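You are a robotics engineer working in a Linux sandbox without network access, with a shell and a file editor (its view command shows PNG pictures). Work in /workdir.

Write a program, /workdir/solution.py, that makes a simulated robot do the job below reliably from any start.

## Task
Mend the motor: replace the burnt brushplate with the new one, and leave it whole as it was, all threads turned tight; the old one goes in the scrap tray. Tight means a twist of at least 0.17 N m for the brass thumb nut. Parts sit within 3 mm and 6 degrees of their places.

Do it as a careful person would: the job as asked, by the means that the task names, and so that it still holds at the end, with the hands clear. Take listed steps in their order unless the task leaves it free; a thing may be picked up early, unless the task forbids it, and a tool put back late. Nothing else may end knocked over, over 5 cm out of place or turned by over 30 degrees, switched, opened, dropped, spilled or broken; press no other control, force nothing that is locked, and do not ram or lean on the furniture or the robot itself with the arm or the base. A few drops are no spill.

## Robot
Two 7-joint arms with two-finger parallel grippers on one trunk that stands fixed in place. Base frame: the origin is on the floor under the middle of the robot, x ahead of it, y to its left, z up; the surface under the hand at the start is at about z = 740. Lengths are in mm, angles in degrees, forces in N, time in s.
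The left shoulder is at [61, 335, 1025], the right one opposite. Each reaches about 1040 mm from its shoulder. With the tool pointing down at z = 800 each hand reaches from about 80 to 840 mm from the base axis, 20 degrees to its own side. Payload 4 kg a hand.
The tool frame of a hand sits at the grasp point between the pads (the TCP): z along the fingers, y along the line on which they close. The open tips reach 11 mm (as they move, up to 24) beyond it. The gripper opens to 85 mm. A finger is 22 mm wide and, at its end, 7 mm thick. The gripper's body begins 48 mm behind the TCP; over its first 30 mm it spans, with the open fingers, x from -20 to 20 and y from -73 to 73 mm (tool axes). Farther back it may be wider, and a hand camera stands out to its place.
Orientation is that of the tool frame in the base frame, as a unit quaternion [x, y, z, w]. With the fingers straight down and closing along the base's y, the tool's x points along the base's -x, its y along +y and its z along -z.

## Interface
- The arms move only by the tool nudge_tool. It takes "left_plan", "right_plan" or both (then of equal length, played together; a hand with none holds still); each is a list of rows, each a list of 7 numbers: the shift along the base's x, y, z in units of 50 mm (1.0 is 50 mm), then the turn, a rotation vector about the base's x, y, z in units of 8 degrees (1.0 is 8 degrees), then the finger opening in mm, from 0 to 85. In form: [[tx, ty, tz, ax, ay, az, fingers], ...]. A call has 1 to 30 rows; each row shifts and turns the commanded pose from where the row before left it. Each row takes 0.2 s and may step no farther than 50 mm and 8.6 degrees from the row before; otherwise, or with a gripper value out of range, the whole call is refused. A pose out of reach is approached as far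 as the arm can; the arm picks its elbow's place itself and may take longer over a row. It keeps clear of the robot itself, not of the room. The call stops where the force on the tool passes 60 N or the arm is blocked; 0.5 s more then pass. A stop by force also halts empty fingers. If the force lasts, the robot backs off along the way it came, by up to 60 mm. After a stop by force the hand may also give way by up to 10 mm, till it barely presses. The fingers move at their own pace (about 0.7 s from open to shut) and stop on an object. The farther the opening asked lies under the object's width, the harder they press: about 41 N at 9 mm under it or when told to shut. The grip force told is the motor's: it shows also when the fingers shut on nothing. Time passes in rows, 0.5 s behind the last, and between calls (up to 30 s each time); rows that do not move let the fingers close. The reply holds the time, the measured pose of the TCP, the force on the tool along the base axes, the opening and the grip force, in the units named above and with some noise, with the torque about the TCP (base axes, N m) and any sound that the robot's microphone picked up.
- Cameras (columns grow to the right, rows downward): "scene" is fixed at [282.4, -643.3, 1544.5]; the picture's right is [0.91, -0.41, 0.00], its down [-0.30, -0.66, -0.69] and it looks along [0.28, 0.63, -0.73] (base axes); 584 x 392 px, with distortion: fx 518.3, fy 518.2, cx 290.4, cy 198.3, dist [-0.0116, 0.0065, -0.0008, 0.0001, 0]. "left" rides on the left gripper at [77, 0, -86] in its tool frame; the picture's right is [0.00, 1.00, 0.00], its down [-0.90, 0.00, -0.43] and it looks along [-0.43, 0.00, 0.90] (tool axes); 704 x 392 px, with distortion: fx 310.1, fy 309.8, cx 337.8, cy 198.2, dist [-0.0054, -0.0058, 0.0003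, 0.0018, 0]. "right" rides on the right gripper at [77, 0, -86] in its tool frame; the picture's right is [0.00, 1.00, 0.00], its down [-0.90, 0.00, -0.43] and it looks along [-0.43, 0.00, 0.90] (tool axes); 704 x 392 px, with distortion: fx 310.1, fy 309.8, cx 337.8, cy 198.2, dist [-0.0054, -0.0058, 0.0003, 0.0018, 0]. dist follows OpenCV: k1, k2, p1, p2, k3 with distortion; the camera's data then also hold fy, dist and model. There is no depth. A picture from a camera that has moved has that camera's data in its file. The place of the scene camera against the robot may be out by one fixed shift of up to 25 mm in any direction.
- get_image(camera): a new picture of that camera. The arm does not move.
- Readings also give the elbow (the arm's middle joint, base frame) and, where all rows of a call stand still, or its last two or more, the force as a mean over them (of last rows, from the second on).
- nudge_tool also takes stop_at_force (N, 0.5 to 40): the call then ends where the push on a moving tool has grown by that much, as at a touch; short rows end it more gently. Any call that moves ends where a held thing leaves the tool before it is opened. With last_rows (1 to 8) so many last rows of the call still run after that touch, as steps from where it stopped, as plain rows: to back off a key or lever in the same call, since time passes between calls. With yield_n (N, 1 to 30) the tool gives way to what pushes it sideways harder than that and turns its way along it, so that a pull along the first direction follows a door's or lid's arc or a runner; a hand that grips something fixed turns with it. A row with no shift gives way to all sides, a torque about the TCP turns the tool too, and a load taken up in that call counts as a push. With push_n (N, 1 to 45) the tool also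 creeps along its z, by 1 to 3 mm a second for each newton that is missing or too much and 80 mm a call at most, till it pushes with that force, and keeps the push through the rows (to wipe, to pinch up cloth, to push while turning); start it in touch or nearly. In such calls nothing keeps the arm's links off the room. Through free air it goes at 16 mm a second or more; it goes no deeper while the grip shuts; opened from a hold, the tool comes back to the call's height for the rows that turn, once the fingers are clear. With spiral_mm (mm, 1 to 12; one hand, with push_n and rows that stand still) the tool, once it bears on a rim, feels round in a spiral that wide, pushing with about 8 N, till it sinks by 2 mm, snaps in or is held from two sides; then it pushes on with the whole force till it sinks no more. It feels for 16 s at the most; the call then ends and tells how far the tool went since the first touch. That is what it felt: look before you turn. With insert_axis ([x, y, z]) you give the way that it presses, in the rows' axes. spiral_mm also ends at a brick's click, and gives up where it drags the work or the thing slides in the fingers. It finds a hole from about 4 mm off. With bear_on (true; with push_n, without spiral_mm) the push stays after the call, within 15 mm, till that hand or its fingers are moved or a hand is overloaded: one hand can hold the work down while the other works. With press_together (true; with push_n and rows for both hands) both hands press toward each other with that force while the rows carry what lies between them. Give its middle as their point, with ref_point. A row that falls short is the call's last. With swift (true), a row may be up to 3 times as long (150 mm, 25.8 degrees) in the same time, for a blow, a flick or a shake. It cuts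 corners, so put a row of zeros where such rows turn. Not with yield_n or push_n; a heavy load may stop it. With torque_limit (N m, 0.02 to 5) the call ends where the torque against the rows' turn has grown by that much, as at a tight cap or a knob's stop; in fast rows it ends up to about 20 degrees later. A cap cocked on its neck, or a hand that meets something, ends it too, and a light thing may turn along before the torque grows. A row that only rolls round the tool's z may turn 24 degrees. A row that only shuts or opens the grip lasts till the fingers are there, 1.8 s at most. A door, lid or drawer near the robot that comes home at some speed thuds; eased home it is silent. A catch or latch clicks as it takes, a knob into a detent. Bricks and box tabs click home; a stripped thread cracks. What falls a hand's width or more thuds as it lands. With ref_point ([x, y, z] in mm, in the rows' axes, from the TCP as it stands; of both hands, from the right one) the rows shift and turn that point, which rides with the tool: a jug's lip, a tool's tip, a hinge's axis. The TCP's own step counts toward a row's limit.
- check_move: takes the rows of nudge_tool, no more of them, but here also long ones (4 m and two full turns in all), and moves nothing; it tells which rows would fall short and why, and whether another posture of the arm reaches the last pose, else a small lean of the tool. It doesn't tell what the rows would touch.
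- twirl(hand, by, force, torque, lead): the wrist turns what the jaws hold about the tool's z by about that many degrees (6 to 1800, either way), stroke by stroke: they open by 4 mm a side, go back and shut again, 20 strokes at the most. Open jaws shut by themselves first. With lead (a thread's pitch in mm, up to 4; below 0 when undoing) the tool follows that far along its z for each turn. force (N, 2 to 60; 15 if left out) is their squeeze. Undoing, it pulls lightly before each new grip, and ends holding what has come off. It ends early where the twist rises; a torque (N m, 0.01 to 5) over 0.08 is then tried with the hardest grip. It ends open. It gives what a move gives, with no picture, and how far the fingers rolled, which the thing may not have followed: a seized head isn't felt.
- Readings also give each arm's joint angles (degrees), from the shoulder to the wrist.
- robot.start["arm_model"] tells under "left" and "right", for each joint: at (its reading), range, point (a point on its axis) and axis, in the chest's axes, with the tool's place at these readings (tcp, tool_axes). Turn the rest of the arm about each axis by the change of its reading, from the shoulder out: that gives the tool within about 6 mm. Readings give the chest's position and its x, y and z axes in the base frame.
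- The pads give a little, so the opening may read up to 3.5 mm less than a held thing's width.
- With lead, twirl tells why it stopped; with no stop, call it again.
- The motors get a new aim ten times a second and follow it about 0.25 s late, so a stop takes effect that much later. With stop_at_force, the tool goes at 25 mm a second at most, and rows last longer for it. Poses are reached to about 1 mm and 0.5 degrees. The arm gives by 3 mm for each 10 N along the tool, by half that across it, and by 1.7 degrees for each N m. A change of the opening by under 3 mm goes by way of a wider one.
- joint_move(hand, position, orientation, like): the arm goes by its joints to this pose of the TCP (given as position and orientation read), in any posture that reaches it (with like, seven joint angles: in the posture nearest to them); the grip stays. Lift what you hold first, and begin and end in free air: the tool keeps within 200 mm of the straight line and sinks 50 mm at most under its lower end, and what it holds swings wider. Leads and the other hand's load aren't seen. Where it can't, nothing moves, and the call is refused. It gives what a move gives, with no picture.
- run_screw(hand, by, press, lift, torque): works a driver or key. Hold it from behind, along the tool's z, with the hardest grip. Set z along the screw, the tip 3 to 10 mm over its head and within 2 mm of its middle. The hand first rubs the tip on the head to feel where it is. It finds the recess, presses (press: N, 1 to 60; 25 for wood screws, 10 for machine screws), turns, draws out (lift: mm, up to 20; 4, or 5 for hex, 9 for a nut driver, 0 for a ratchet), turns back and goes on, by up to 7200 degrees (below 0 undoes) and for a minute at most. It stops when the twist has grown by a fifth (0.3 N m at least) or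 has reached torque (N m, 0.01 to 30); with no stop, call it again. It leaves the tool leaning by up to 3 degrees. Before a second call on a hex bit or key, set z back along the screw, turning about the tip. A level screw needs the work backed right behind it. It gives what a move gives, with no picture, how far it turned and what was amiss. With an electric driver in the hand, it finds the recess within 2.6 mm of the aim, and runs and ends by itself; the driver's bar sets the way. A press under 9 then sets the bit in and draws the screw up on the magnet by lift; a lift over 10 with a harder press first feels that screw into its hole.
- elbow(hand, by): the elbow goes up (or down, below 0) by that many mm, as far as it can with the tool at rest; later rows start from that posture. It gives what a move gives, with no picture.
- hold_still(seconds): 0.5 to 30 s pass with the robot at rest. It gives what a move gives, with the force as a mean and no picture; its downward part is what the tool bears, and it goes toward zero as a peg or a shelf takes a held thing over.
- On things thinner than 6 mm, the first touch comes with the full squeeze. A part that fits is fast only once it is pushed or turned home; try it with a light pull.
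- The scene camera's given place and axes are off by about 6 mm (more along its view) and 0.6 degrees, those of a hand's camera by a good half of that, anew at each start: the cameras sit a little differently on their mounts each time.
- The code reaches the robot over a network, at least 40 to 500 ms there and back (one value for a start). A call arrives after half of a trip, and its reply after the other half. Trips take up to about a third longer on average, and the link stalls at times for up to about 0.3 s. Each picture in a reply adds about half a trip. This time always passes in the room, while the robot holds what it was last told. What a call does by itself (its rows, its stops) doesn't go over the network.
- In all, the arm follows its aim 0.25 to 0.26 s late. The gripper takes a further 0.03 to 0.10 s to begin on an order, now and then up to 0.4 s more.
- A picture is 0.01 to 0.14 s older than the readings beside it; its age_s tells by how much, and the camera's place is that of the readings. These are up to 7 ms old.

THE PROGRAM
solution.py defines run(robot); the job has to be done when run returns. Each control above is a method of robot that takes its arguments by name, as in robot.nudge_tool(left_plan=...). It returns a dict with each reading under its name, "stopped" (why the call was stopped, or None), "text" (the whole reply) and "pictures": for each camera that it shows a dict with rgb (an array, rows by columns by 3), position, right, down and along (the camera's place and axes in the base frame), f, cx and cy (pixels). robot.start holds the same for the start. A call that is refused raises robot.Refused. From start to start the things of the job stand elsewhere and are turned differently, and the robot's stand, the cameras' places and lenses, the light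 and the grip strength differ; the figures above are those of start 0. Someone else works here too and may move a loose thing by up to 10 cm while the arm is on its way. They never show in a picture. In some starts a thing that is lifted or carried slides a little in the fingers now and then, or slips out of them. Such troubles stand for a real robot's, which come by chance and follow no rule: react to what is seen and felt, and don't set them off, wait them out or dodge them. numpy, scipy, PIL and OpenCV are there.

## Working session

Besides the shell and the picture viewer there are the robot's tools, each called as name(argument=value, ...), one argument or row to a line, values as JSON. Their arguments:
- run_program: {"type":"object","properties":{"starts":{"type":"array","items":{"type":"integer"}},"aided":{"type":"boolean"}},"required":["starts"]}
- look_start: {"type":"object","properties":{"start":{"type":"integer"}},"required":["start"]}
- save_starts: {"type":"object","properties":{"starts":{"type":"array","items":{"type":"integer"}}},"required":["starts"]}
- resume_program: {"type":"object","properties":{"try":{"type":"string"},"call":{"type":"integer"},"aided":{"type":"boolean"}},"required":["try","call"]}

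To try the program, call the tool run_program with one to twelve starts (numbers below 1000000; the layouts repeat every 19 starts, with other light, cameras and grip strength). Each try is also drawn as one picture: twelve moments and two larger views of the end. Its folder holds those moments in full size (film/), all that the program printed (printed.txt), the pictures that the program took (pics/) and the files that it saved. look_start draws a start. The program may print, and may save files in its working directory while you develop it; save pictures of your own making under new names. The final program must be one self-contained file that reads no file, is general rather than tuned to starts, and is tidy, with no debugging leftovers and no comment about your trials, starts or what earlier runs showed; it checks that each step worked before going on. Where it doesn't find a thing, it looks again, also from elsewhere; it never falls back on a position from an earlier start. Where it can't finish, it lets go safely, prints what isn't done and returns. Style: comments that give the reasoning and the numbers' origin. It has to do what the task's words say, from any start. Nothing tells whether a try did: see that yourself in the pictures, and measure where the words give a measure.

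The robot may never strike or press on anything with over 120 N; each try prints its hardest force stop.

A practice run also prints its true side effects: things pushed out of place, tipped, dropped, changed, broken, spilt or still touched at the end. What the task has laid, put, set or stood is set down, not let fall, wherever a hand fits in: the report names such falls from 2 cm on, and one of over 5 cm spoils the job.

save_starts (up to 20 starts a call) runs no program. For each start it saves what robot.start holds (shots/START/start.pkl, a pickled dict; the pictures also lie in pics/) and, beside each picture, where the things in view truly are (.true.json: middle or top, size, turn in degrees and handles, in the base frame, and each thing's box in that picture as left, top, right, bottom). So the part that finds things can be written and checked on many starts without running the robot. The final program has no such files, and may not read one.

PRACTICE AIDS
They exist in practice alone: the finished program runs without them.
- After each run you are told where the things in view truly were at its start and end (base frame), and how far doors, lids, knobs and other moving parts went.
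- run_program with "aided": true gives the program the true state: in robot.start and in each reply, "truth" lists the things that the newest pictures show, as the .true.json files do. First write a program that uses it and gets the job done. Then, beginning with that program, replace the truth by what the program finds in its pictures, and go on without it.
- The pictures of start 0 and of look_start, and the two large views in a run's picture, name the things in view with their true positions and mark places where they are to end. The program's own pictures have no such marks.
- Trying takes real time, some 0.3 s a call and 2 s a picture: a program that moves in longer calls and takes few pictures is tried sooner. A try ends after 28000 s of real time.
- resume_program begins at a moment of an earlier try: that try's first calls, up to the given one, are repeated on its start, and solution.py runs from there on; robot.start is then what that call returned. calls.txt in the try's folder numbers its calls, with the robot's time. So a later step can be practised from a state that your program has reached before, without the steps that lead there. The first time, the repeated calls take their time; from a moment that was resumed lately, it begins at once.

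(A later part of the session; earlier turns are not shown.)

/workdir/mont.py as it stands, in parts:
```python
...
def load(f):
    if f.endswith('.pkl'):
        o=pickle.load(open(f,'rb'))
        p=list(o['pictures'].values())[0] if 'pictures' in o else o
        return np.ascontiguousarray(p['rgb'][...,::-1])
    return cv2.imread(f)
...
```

View /workdir/v/a.png

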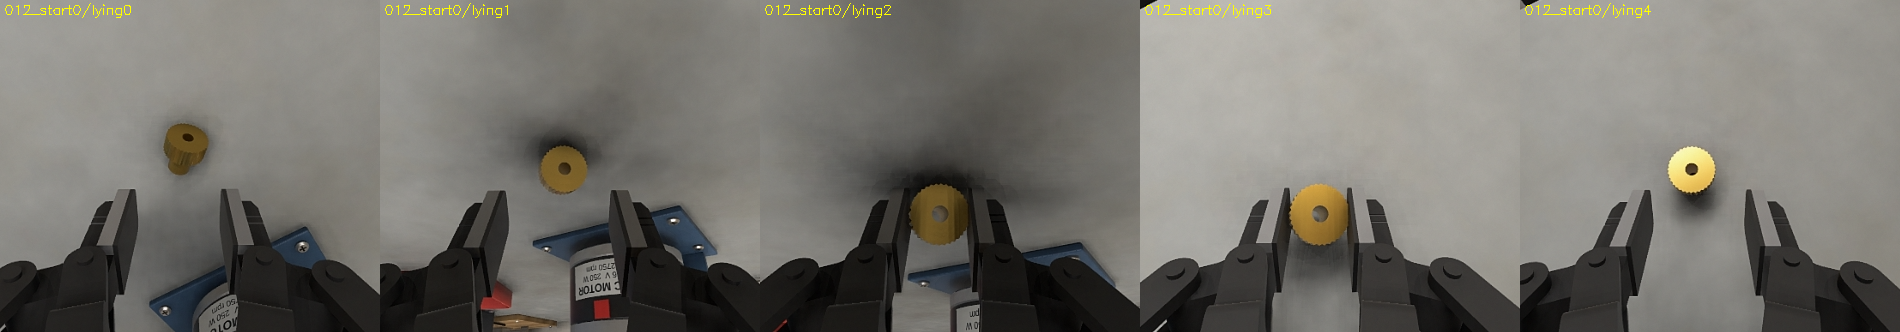

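```bash
cd /workdir && ls && cat lib0.py && cat body.py && cat mont.py && ls runs/* | head -80
```

```text
body.py
lib0.py
mont.py
pics
runs
shots
solution.py
start0
v
import numpy as np, cv2, pickle
np.set_printoptions(suppress=True)
from scipy.spatial.transform import Rotation as Rot
DOWN = Rot.from_quat([0,1,0,0])
def ori(yaw=0, pitch=0, roll=0):
    return Rot.from_euler('z',yaw,degrees=True)*Rot.from_euler('y',-pitch,degrees=True)*Rot.from_euler('x',roll,degrees=True)*DOWN
class R:
    def __init__(s, robot):
        s.r=robot; s.last=robot.start; s.grip={'left':85,'right':85}; s.n=0
    def pos(s,h): return np.array(s.last[h+'_position'],float)
    def rot(s,h): return Rot.from_quat(s.last[h+'_orientation'])
    def show(s,h,tag=''):
        l=s.last
        e=(s.rot(h)*DOWN.inv()).as_euler('zyx',degrees=True)
        print(tag,'t',l['time'],h,l[h+'_position'],np.round(e,1),'F',l[h+'_wrist_force'],'T',l[h+'_ft_torque'],'gap',l[h+'_finger_gap'],l[h+'_grip_force'],"stop",(l["stopped"] or "")[:70], 'J7', l.get(h+'_joint angles')[6])
    def call(s,name,**k):
        s.last=getattr(s.r,name)(**k); return s.last
    def move(s,h,p=None,r=None,g=None,step=40,ang=7.5,still=0,tag='',**k):
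        p0,r0=s.pos(h),s.rot(h)
        d=np.zeros(3) if p is None else np.array(p,float)-p0
        w=np.zeros(3) if r is None else (r*r0.inv()).as_rotvec(degrees=True)
        if g is not None: s.grip[h]=g
        n=int(max(1,np.ceil(np.linalg.norm(d)/step),np.ceil(np.linalg.norm(w)/ang)))
        rows=[[*(d/n/50),*(w/n/8),s.grip[h]]]*n+[[0,0,0,0,0,0,s.grip[h]]]*still
        while rows:
            s.call('nudge_tool',**{h+'_plan':[list(map(float,x)) for x in rows[:30]]},**k); rows=rows[30:]
            if s.last['stopped']: break
        s.show(h,tag)
        return s.last
    def pic(s,c,name=None):
        o=s.r.get_image(camera=c)
        p=o['pictures'][c]
        if name: pickle.dump(o,open(name+'.pkl','wb'))
        return p
    def campose(s,target,dist,r):
        # TCP place that puts the target on the camera's axis
        a=r.apply([-0.43,0,0.903]); c=np.array(target)-dist*a
        return c-r.apply([77,0,-86])
def txt(b):
    print('   TXT', [l for l in b.last['text'].split('\n') if not l.startswith(('left_','right_','chest','time'))])
def truth(b):
    for t in b.last.get('truth',[]):
        if 'centre' in t and 'loom' not in t['name'] and 'leaf' not in t['name'] and 'tray' not in t['name']: print('      ',t['name'],t['centre'],t['size'],t['yaw'],t['tilt'],t['foot_top_z'])
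def rows(b,h,R_,tag='',**k):
    b.grip[h]=R_[-1][6]
    b.call('nudge_tool',**{h+'_plan':[[x[0]/50,x[1]/50,x[2]/50,x[3]/8,x[4]/8,x[5]/8,x[6]] for x in R_]},**k); b.show(h,tag)
def nut(b,h,name=None):
    b.pic(h,name)
    print('      ',[(t['centre'],t['yaw'],t['tilt']) for t in b.last['truth'] if 'nut' in t['name']])
Z=lambda g,n=3:[[0,0,0,0,0,0,g]]*n
def goto(b,h,p,yaw,g=None,tol=0.4,tag='goto',**k):
    y0=(b.rot(h)*DOWN.inv()).as_euler('zyx',degrees=True)[0]
    lo=-320 if h=='right' else -40
    y0=(y0-lo)%360+lo
    while abs(yaw-y0)>100:
        y0+=np.sign(yaw-y0)*96
        rows(b,h,[[0,0,0,0,0,np.sign(yaw-y0)*24,b.grip[h]]]*4)
    b.move(h,p,ori(yaw),g=g,tag=tag,**k)
    for i in range(3):
        if np.linalg.norm(b.pos(h)-p)<tol: break
        b.move(h,p,ori(yaw),tag='  fix')
def tr(b,h,key,name=None):
    b.pic(h,name); print('      ',[(t['name'],t['centre'],t['yaw'],t['tilt']) for t in b.last['truth'] if key in t['name']])
    b.last=b.keep
_call=R.call
def call(s,name,**k):
    s.keep=_call(s,name,**k); return s.keep
R.call=call
def pic(s,c,name=None):
    o=s.r.get_image(camera=c)
    o['state']={k:v for k,v in s.keep.items() if k not in('pictures','truth')}
    if name: pickle.dump(o,open(name+'.pkl','wb'))
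    s.last=dict(s.keep,truth=o.get('truth'))
R.pic=pic

class C:
    """commanded-pose tracker"""
    def __init__(s,b,h):
        s.b=b;s.h=h;s.p=b.pos(h).copy();s.r=b.rot(h)
    def go(s,p=None,yaw=None,g=None,step=40,still=0,**k):
        b,h=s.b,s.h
        p=s.p if p is None else np.array(p,float); r=s.r if yaw is None else ori(yaw)
        d=p-s.p; w=(r*s.r.inv()).as_rotvec(degrees=True)
        if g is not None: b.grip[h]=g
        n=int(max(1,np.ceil(np.linalg.norm(d)/step),np.ceil(np.linalg.norm(w)/7.9)))
        rows=[[*(d/n/50),*(w/n/8),b.grip[h]]]*n+[[0,0,0,0,0,0,b.grip[h]]]*still
        while rows:
            b.call('nudge_tool',**{h+'_plan':[list(map(float,x)) for x in rows[:30]]},**k); rows=rows[30:]
            if b.last['stopped']: break
        if b.last['stopped'] and np.linalg.norm(d)>0:
            u=d/np.linalg.norm(d); s.p=s.p+u*((b.pos(h)-s.p)@u)
        else: s.p=p
        s.r=r
        return b.last['stopped']
def scan(c,M,z1,z0,offs,yaw,F=5):
    b,h=c.b,c.h
    for o in offs:
        c.go([M[0]+o[0],M[1]+o[1],z1],yaw+o[2]); p0=b.pos(h)
        st=c.go([M[0]+o[0],M[1]+o[1],z0],step=1.5,stop_at_force=F)
        print(o,'above',np.round(p0[:2]-M,1),'->',np.round(b.pos(h)-[*M,0],1),'F',b.last[h+'_wrist_force'],'T',b.last[h+'_ft_torque'],'STOP' if st else 'in',b.last[h+'_finger_gap'])
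        c.go([*c.p[:2],z1],step=3)
def ori2(yaw,pitch): return ori(yaw,pitch)
def run(robot):
    b=R(robot); h='right'; b.grip[h]=0; b.keep=robot.start; c=C(b,h)
    rows(b,h,[[0,0,-1,0,0,0,0]]*2+Z(36,1)+[[0,0,-1.5,0,0,0,36]]*2,'regrip')
    for i in range(6):
        rows(b,h,Z(36,1)+[[0,0,0,0,0,24,36]]*12+Z(0,1),'back')
        rows(b,h,[[0,0,-24/360,0,0,-24,0]]*12+Z(0,2),'turn',torque_limit=0.22)
        if b.last['stopped']: print(b.last['stopped']); break
        if i in (4,5): tr(b,h,'nut')
    if not b.last['stopped']:
        rows(b,h,Z(36,1)+[[0,0,0,0,0,24,36]]*12+Z(0,1),'back')
        rows(b,h,[[0,0,-8/360,0,0,-8,0]]*28+Z(0,2),'slow',torque_limit=0.2)
    rows(b,h,Z(0,4),'still'); txt(b)
    tr(b,h,'nut')
    rows(b,h,Z(36,1)+[[0,0,0,0,0,20,36]]*3+Z(0,3),'back')
    for i in range(12):
        rows(b,h,[[0,0,0,0,0,-1 if i<6 else -3,0]]*1+Z(0,4),'tighten'); txt(b)
        if i in (5,11): tr(b,h,'nut')
    rows(b,h,Z(36,3),'open')
    rows(b,h,[[0,0,20,0,0,0,36]]*2,'up')
    j=b.last['right_joint angles'][6]
    rows(b,h,[[-20,8,0,0,0,-j/7,36]]*7,'centre')
    t=[t for t in b.last['truth'] if 'nut' in t['name']] if 0 else None
    u=np.array([-17,11,0.]);u/=np.linalg.norm(u)
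    yaw=np.degrees(np.arctan2(u[1],u[0]))-180   # camera on the head's side
    print('yaw',yaw)
    head=np.array([485,-19,751])+7*(u*0.94+[0,0,0.34])
    b.move(h,[485,-19,860],ori(-90)); b.move(h,[485,-19,830],ori(yaw)); tr(b,h,'nut','lying0')
    r=ori(yaw,30); tz=r.apply([0,0,1])
    b.move(h,head-tz*(17+40),r,g=44); tr(b,h,'nut','lying1')
    b.move(h,head-tz*17,r,step=4,stop_at_force=4); rows(b,h,Z(0,2),'shut'); tr(b,h,'nut','lying2')
    b.move(h,b.pos(h)+[0,0,30])
    r=ori(yaw,-40); tz=r.apply([0,0,1])
    b.move(h,np.array([470,-19,770])-tz*17,r); tr(b,h,'nut','lying3')
    b.move(h,b.pos(h)-[0,0,20],step=1.5,stop_at_force=3); tr(b,h,'nut')
    rows(b,h,Z(40,2),'open'); b.move(h,b.pos(h)-tz*40); tr(b,h,'nut','lying4')
import sys,cv2,pickle,numpy as np,glob,os
def load(f):
    if f.endswith('.pkl'):
        o=pickle.load(open(f,'rb'))
        p=list(o['pictures'].values())[0] if 'pictures' in o else o
        return np.ascontiguousarray(p['rgb'][...,::-1])
    return cv2.imread(f)
if __name__=='__main__':
    out,cols,sc=sys.argv[1],int(sys.argv[2]),float(sys.argv[3])
    crop=None; fs=sys.argv[4:]
    if ',' in fs[0]: crop=[int(x) for x in fs[0].split(',')]; fs=fs[1:]
    ims=[]
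    for f in fs:
        i=load(f)
        if crop: i=i[crop[1]:crop[3],crop[0]:crop[2]]
        if os.environ.get('ROT'): i=np.ascontiguousarray(i[::-1,::-1])
        i=cv2.resize(i,None,fx=sc,fy=sc,interpolation=cv2.INTER_CUBIC if sc>=1 else cv2.INTER_AREA)
        cv2.putText(i,'/'.join(f.replace('/pics','').split('/')[-2:])[:-4],(4,14),0,0.45,(0,255,255),1)
        ims.append(i)
    H=max(i.shape[0] for i in ims);W=max(i.shape[1] for i in ims)
    ims=[cv2.copyMakeBorder(i,0,H-i.shape[0],0,W-i.shape[1],0) for i in ims]
    while len(ims)%cols: ims.append(ims[0]*0)
    cv2.imwrite(out,np.vstack([np.hstack(ims[k:k+cols]) for k in range(0,len(ims),cols)]))
runs/002_start0:
calls.txt
film
film.png
leaf0.pkl
leaf1.pkl
leaf2.pkl
leaf3.pkl
leaf4.pkl
motor0.pkl
motor1.pkl
motor2.pkl
motor3.pkl
pics
plate0.pkl
plate1.pkl
plate2.pkl
printed.txt
solution.py

runs/003_start0:
calls.txt
film
film.png
n0.pkl
n1.pkl
n2.pkl
n3.pkl
n4.pkl
pics
printed.txt
solution.py

runs/004_start0:
calls.txt
film
film.png
held.pkl
n2.pkl
n3.pkl
n4.pkl
n5.pkl
pics
printed.txt
solution.py

runs/005_start0:
calls.txt
end.pkl
end2.pkl
film
film.png
pics
printed.txt
solution.py

runs/006_start0:
calls.txt
cover0.pkl
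cover1.pkl
cover2.pkl
cover3.pkl
film
film.png
in0.pkl
in1.pkl
in2.pkl
in3.pkl
pics
printed.txt
solution.py

runs/007_start0:
calls.txt
cover0.pkl
cover1.pkl
cover2.pkl
cover3.pkl
film
film.png
```

View /workdir/start0/pics/000_scene.png

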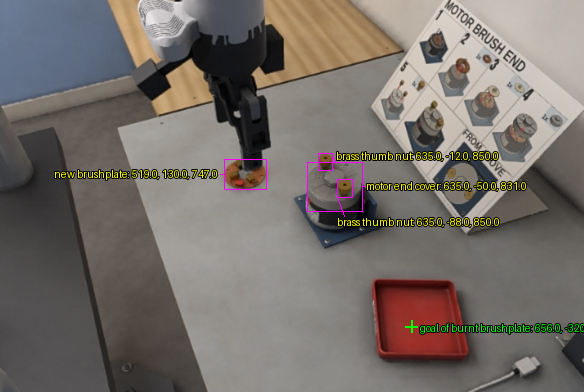

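View /workdir/start0/pics/000_left.png

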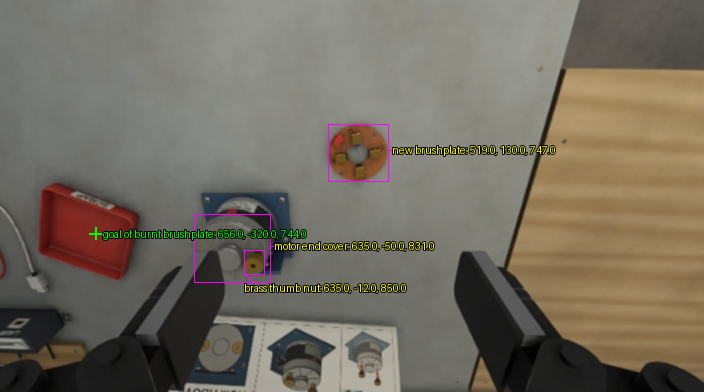

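```bash
cd /workdir && python3 mont.py v/a.png 2 1 runs/002_start0/motor{0,1,2,3}.pkl runs/002_start0/plate{0,1}.pkl && python3 mont.py v/b.png 2 1 runs/008_start0/disc{0,2}.pkl runs/008_start0/old{0,2}.pkl runs/008_start0/bare{0,1}.pkl && python3 mont.py v/c.png 2 1 runs/010_start0/cover{4,5,6,8}.pkl runs/010_start0/nut{0,2}.pkl; python3 - <<'E'
import pickle,glob,numpy as np
for f in sorted(glob.glob('/workdir/runs/*/*.pkl')):
    o=pickle.load(open(f,'rb'))
    for c,p in o['pictures'].items():
        print(f[-30:],c,np.round(p['position']),np.round(p['along'],2), 'state' in o)
E
```

```text
kdir/runs/002_start0/leaf0.pkl left [ 694.   54. 1083.] [ 0.76 -0.   -0.65] False
kdir/runs/002_start0/leaf1.pkl left [ 694.   49. 1082.] [ 0.76 -0.   -0.65] False
kdir/runs/002_start0/leaf2.pkl left [ 693.   43. 1081.] [ 0.76 -0.   -0.65] False
kdir/runs/002_start0/leaf3.pkl left [656.  49. 975.] [ 0.77 -0.   -0.64] False
kdir/runs/002_start0/leaf4.pkl left [656. -80. 977.] [ 0.77  0.01 -0.64] False
dir/runs/002_start0/motor0.pkl left [ 555.  -50. 1006.] [ 0.43 -0.   -0.91] False
dir/runs/002_start0/motor1.pkl left [ 565.  -51. 1009.] [ 0.38  0.   -0.93] False
dir/runs/002_start0/motor2.pkl left [468. -51. 929.] [ 0.87 -0.01 -0.5 ] False
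dir/runs/002_start0/motor3.pkl left [566.  66. 965.] [ 0.36 -0.62 -0.7 ] False
dir/runs/002_start0/plate0.pkl left [448. 129. 892.] [ 0.43  0.   -0.9 ] False
dir/runs/002_start0/plate1.pkl left [518. 130. 913.] [ 0.01  0.   -1.  ] False
dir/runs/002_start0/plate2.pkl left [392. 130. 853.] [ 0.77  0.   -0.64] False
workdir/runs/003_start0/n0.pkl right [ 568. -126. 1016.] [ 0.37  0.21 -0.9 ] False
workdir/runs/003_start0/n1.pkl right [ 569. -130.  963.] [ 0.37  0.22 -0.9 ] False
workdir/runs/003_start0/n2.pkl right [ 563. -118.  965.] [ 0.4   0.16 -0.9 ] False
workdir/runs/003_start0/n3.pkl right [ 563. -117.  967.] [ 0.4   0.15 -0.9 ] False
workdir/runs/003_start0/n4.pkl right [ 563. -115.  969.] [ 0.41  0.14 -0.9 ] False
rkdir/runs/004_start0/held.pkl right [ 703.  -54. 1009.] [-0.38 -0.2  -0.9 ] False
workdir/runs/004_start0/n2.pkl right [687. -32. 972.] [-0.29 -0.33 -0.9 ] False
workdir/runs/004_start0/n3.pkl right [686. -32. 974.] [-0.28 -0.33 -0.9 ] False
workdir/runs/004_start0/n4.pkl right [684. -31. 976.] [-0.27 -0.33 -0.9 ] False
workdir/runs/004_start0/n5.pkl right [703. -55. 979.] [-0.39 -0.2  -0.9 ] False
orkdir/runs/005_start0/end.pkl right [696. -43. 978.] [-0.34 -0.26 -0.91] False
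rkdir/runs/005_start0/end2.pkl right [695. -43. 986.] [-0.34 -0.26 -0.91] False
dir/runs/006_start0/cover0.pkl right [560. -52. 987.] [ 0.42  0.   -0.91] False
dir/runs/006_start0/cover1.pkl right [557. -52. 948.] [ 0.43  0.01 -0.9 ] False
dir/runs/006_start0/cover2.pkl right [558. -52. 968.] [ 0.43  0.01 -0.9 ] False
dir/runs/006_start0/cover3.pkl right [ 354. -202.  988.] [ 0.43  0.   -0.9 ] False
orkdir/runs/006_start0/in0.pkl right [563. -53. 967.] [ 0.43 -0.   -0.9 ] False
orkdir/runs/006_start0/in1.pkl right [487. -52. 900.] [ 0.87 -0.   -0.49] False
orkdir/runs/006_start0/in2.pkl right [635.  22. 970.] [ 0.01 -0.43 -0.9 ] False
orkdir/runs/006_start0/in3.pkl right [557.  82. 885.] [ 0.45 -0.79 -0.42] False
dir/runs/007_start0/cover0.pkl right [636.  26. 956.] [-0.   -0.43 -0.9 ] False
dir/runs/007_start0/cover1.pkl right [636.  26. 963.] [-0.   -0.43 -0.9 ] False
dir/runs/007_start0/cover2.pkl right [635.  26. 971.] [-0.   -0.43 -0.9 ] False
dir/runs/007_start0/cover3.pkl right [ 429. -123.  987.] [-0.   -0.43 -0.9 ] False
orkdir/runs/007_start0/in0.pkl right [636.  19. 966.] [-0.   -0.43 -0.9 ] False
orkdir/runs/007_start0/in1.pkl right [561. -52. 972.] [ 0.43  0.   -0.9 ] False
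orkdir/runs/007_start0/in2.pkl right [488. -52. 901.] [ 0.87  0.   -0.5 ] False
orkdir/runs/007_start0/in3.pkl right [557.  82. 885.] [ 0.46 -0.79 -0.42] False
kdir/runs/008_start0/bare0.pkl right [638.  21. 969.] [-0.   -0.43 -0.9 ] True
kdir/runs/008_start0/bare1.pkl right [487. -53. 901.] [ 0.87  0.01 -0.49] True
kdir/runs/008_start0/disc0.pkl right [636.  24. 967.] [ 0.   -0.43 -0.9 ] True
kdir/runs/008_start0/disc1.pkl right [635.  25. 943.] [-0.   -0.43 -0.9 ] True
kdir/runs/008_start0/disc2.pkl right [636.  24. 967.] [-0.   -0.43 -0.9 ] True
kdir/runs/008_start0/disc3.pkl right [431. -15. 863.] [-0.   -0.43 -0.9 ] True
kdir/runs/008_start0/disc4.pkl right [429. -16. 896.] [-0.   -0.43 -0.9 ] True
rkdir/runs/008_start0/new0.pkl right [443. 118. 888.] [ 0.43  0.06 -0.9 ] True
rkdir/runs/008_start0/new1.pkl right [442. 119. 848.] [ 0.42  0.05 -0.9 ] True
rkdir/runs/008_start0/new2.pkl right [444. 117. 961.] [ 0.42  0.05 -0.9 ] True
rkdir/runs/008_start0/new3.pkl right [581.   2. 963.] [ 0.31 -0.3  -0.9 ] True
rkdir/runs/008_start0/old0.pkl right [580.   1. 967.] [ 0.3  -0.31 -0.9 ] True
rkdir/runs/008_start0/old1.pkl right [582.   3. 923.] [ 0.3  -0.31 -0.9 ] True
rkdir/runs/008_start0/old2.pkl right [582.   2. 923.] [ 0.31 -0.3  -0.9 ] True
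rkdir/runs/008_start0/old3.pkl right [582.   2. 963.] [ 0.31 -0.3  -0.9 ] True
rkdir/runs/008_start0/old4.pkl right [ 600. -270.  967.] [ 0.31 -0.3  -0.9 ] True
kdir/runs/009_start0/disc5.pkl right [635.  26. 967.] [ 0.   -0.43 -0.9 ] True
kdir/runs/009_start0/disc6.pkl right [634.  25. 949.] [ 0.01 -0.43 -0.9 ] True
rkdir/runs/009_start0/new4.pkl right [582.   6. 959.] [ 0.3  -0.31 -0.9 ] True
rkdir/runs/009_start0/new5.pkl right [580.   4. 923.] [ 0.31 -0.31 -0.9 ] True
rkdir/runs/009_start0/new6.pkl right [581.   4. 967.] [ 0.31 -0.31 -0.9 ] True
dir/runs/010_start0/cover4.pkl right [ 430. -129.  897.] [-0.   -0.43 -0.9 ] True
dir/runs/010_start0/cover5.pkl right [ 430. -128.  876.] [-0.   -0.43 -0.9 ] True
dir/runs/010_start0/cover6.pkl right [636.  24. 990.] [-0.   -0.43 -0.9 ] True
dir/runs/010_start0/cover7.pkl right [636.  24. 950.] [-0.   -0.43 -0.9 ] True
dir/runs/010_start0/cover8.pkl right [635.  24. 987.] [-0.   -0.43 -0.9 ] True
kdir/runs/010_start0/disc6.pkl right [636.  25. 943.] [ 0.   -0.43 -0.9 ] True
kdir/runs/010_start0/disc7.pkl right [636.  24. 966.] [-0.   -0.43 -0.9 ] True
rkdir/runs/010_start0/nut0.pkl right [ 424. -103.  888.] [ 0.43 -0.   -0.9 ] True
rkdir/runs/010_start0/nut1.pkl right [ 424. -102.  866.] [ 0.43 -0.   -0.9 ] True
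rkdir/runs/010_start0/nut2.pkl right [ 565. -119.  979.] [ 0.41  0.15 -0.9 ] True
rkdir/runs/010_start0/nut3.pkl right [ 562. -117.  972.] [ 0.41  0.15 -0.9 ] True
rkdir/runs/010_start0/nut4.pkl right [ 638. -168.  971.] [-0.01  0.44 -0.9 ] True
dir/runs/011_start0/lying0.pkl right [ 551. -136. 1004.] [ 0.2   0.38 -0.9 ] True
dir/runs/011_start0/lying1.pkl right [ 551. -136. 1004.] [ 0.2   0.38 -0.9 ] True
dir/runs/012_start0/lying0.pkl right [421.  18. 918.] [ 0.36 -0.23 -0.9 ] True
dir/runs/012_start0/lying1.pkl right [365.  58. 839.] [ 0.69 -0.45 -0.57] True
dir/runs/012_start0/lying2.pkl right [380.  46. 806.] [ 0.69 -0.44 -0.57] True
dir/runs/012_start0/lying3.pkl right [478. -23. 900.] [-0.21  0.13 -0.97] True
dir/runs/012_start0/lying4.pkl right [500. -37. 921.] [-0.21  0.13 -0.97] True
```

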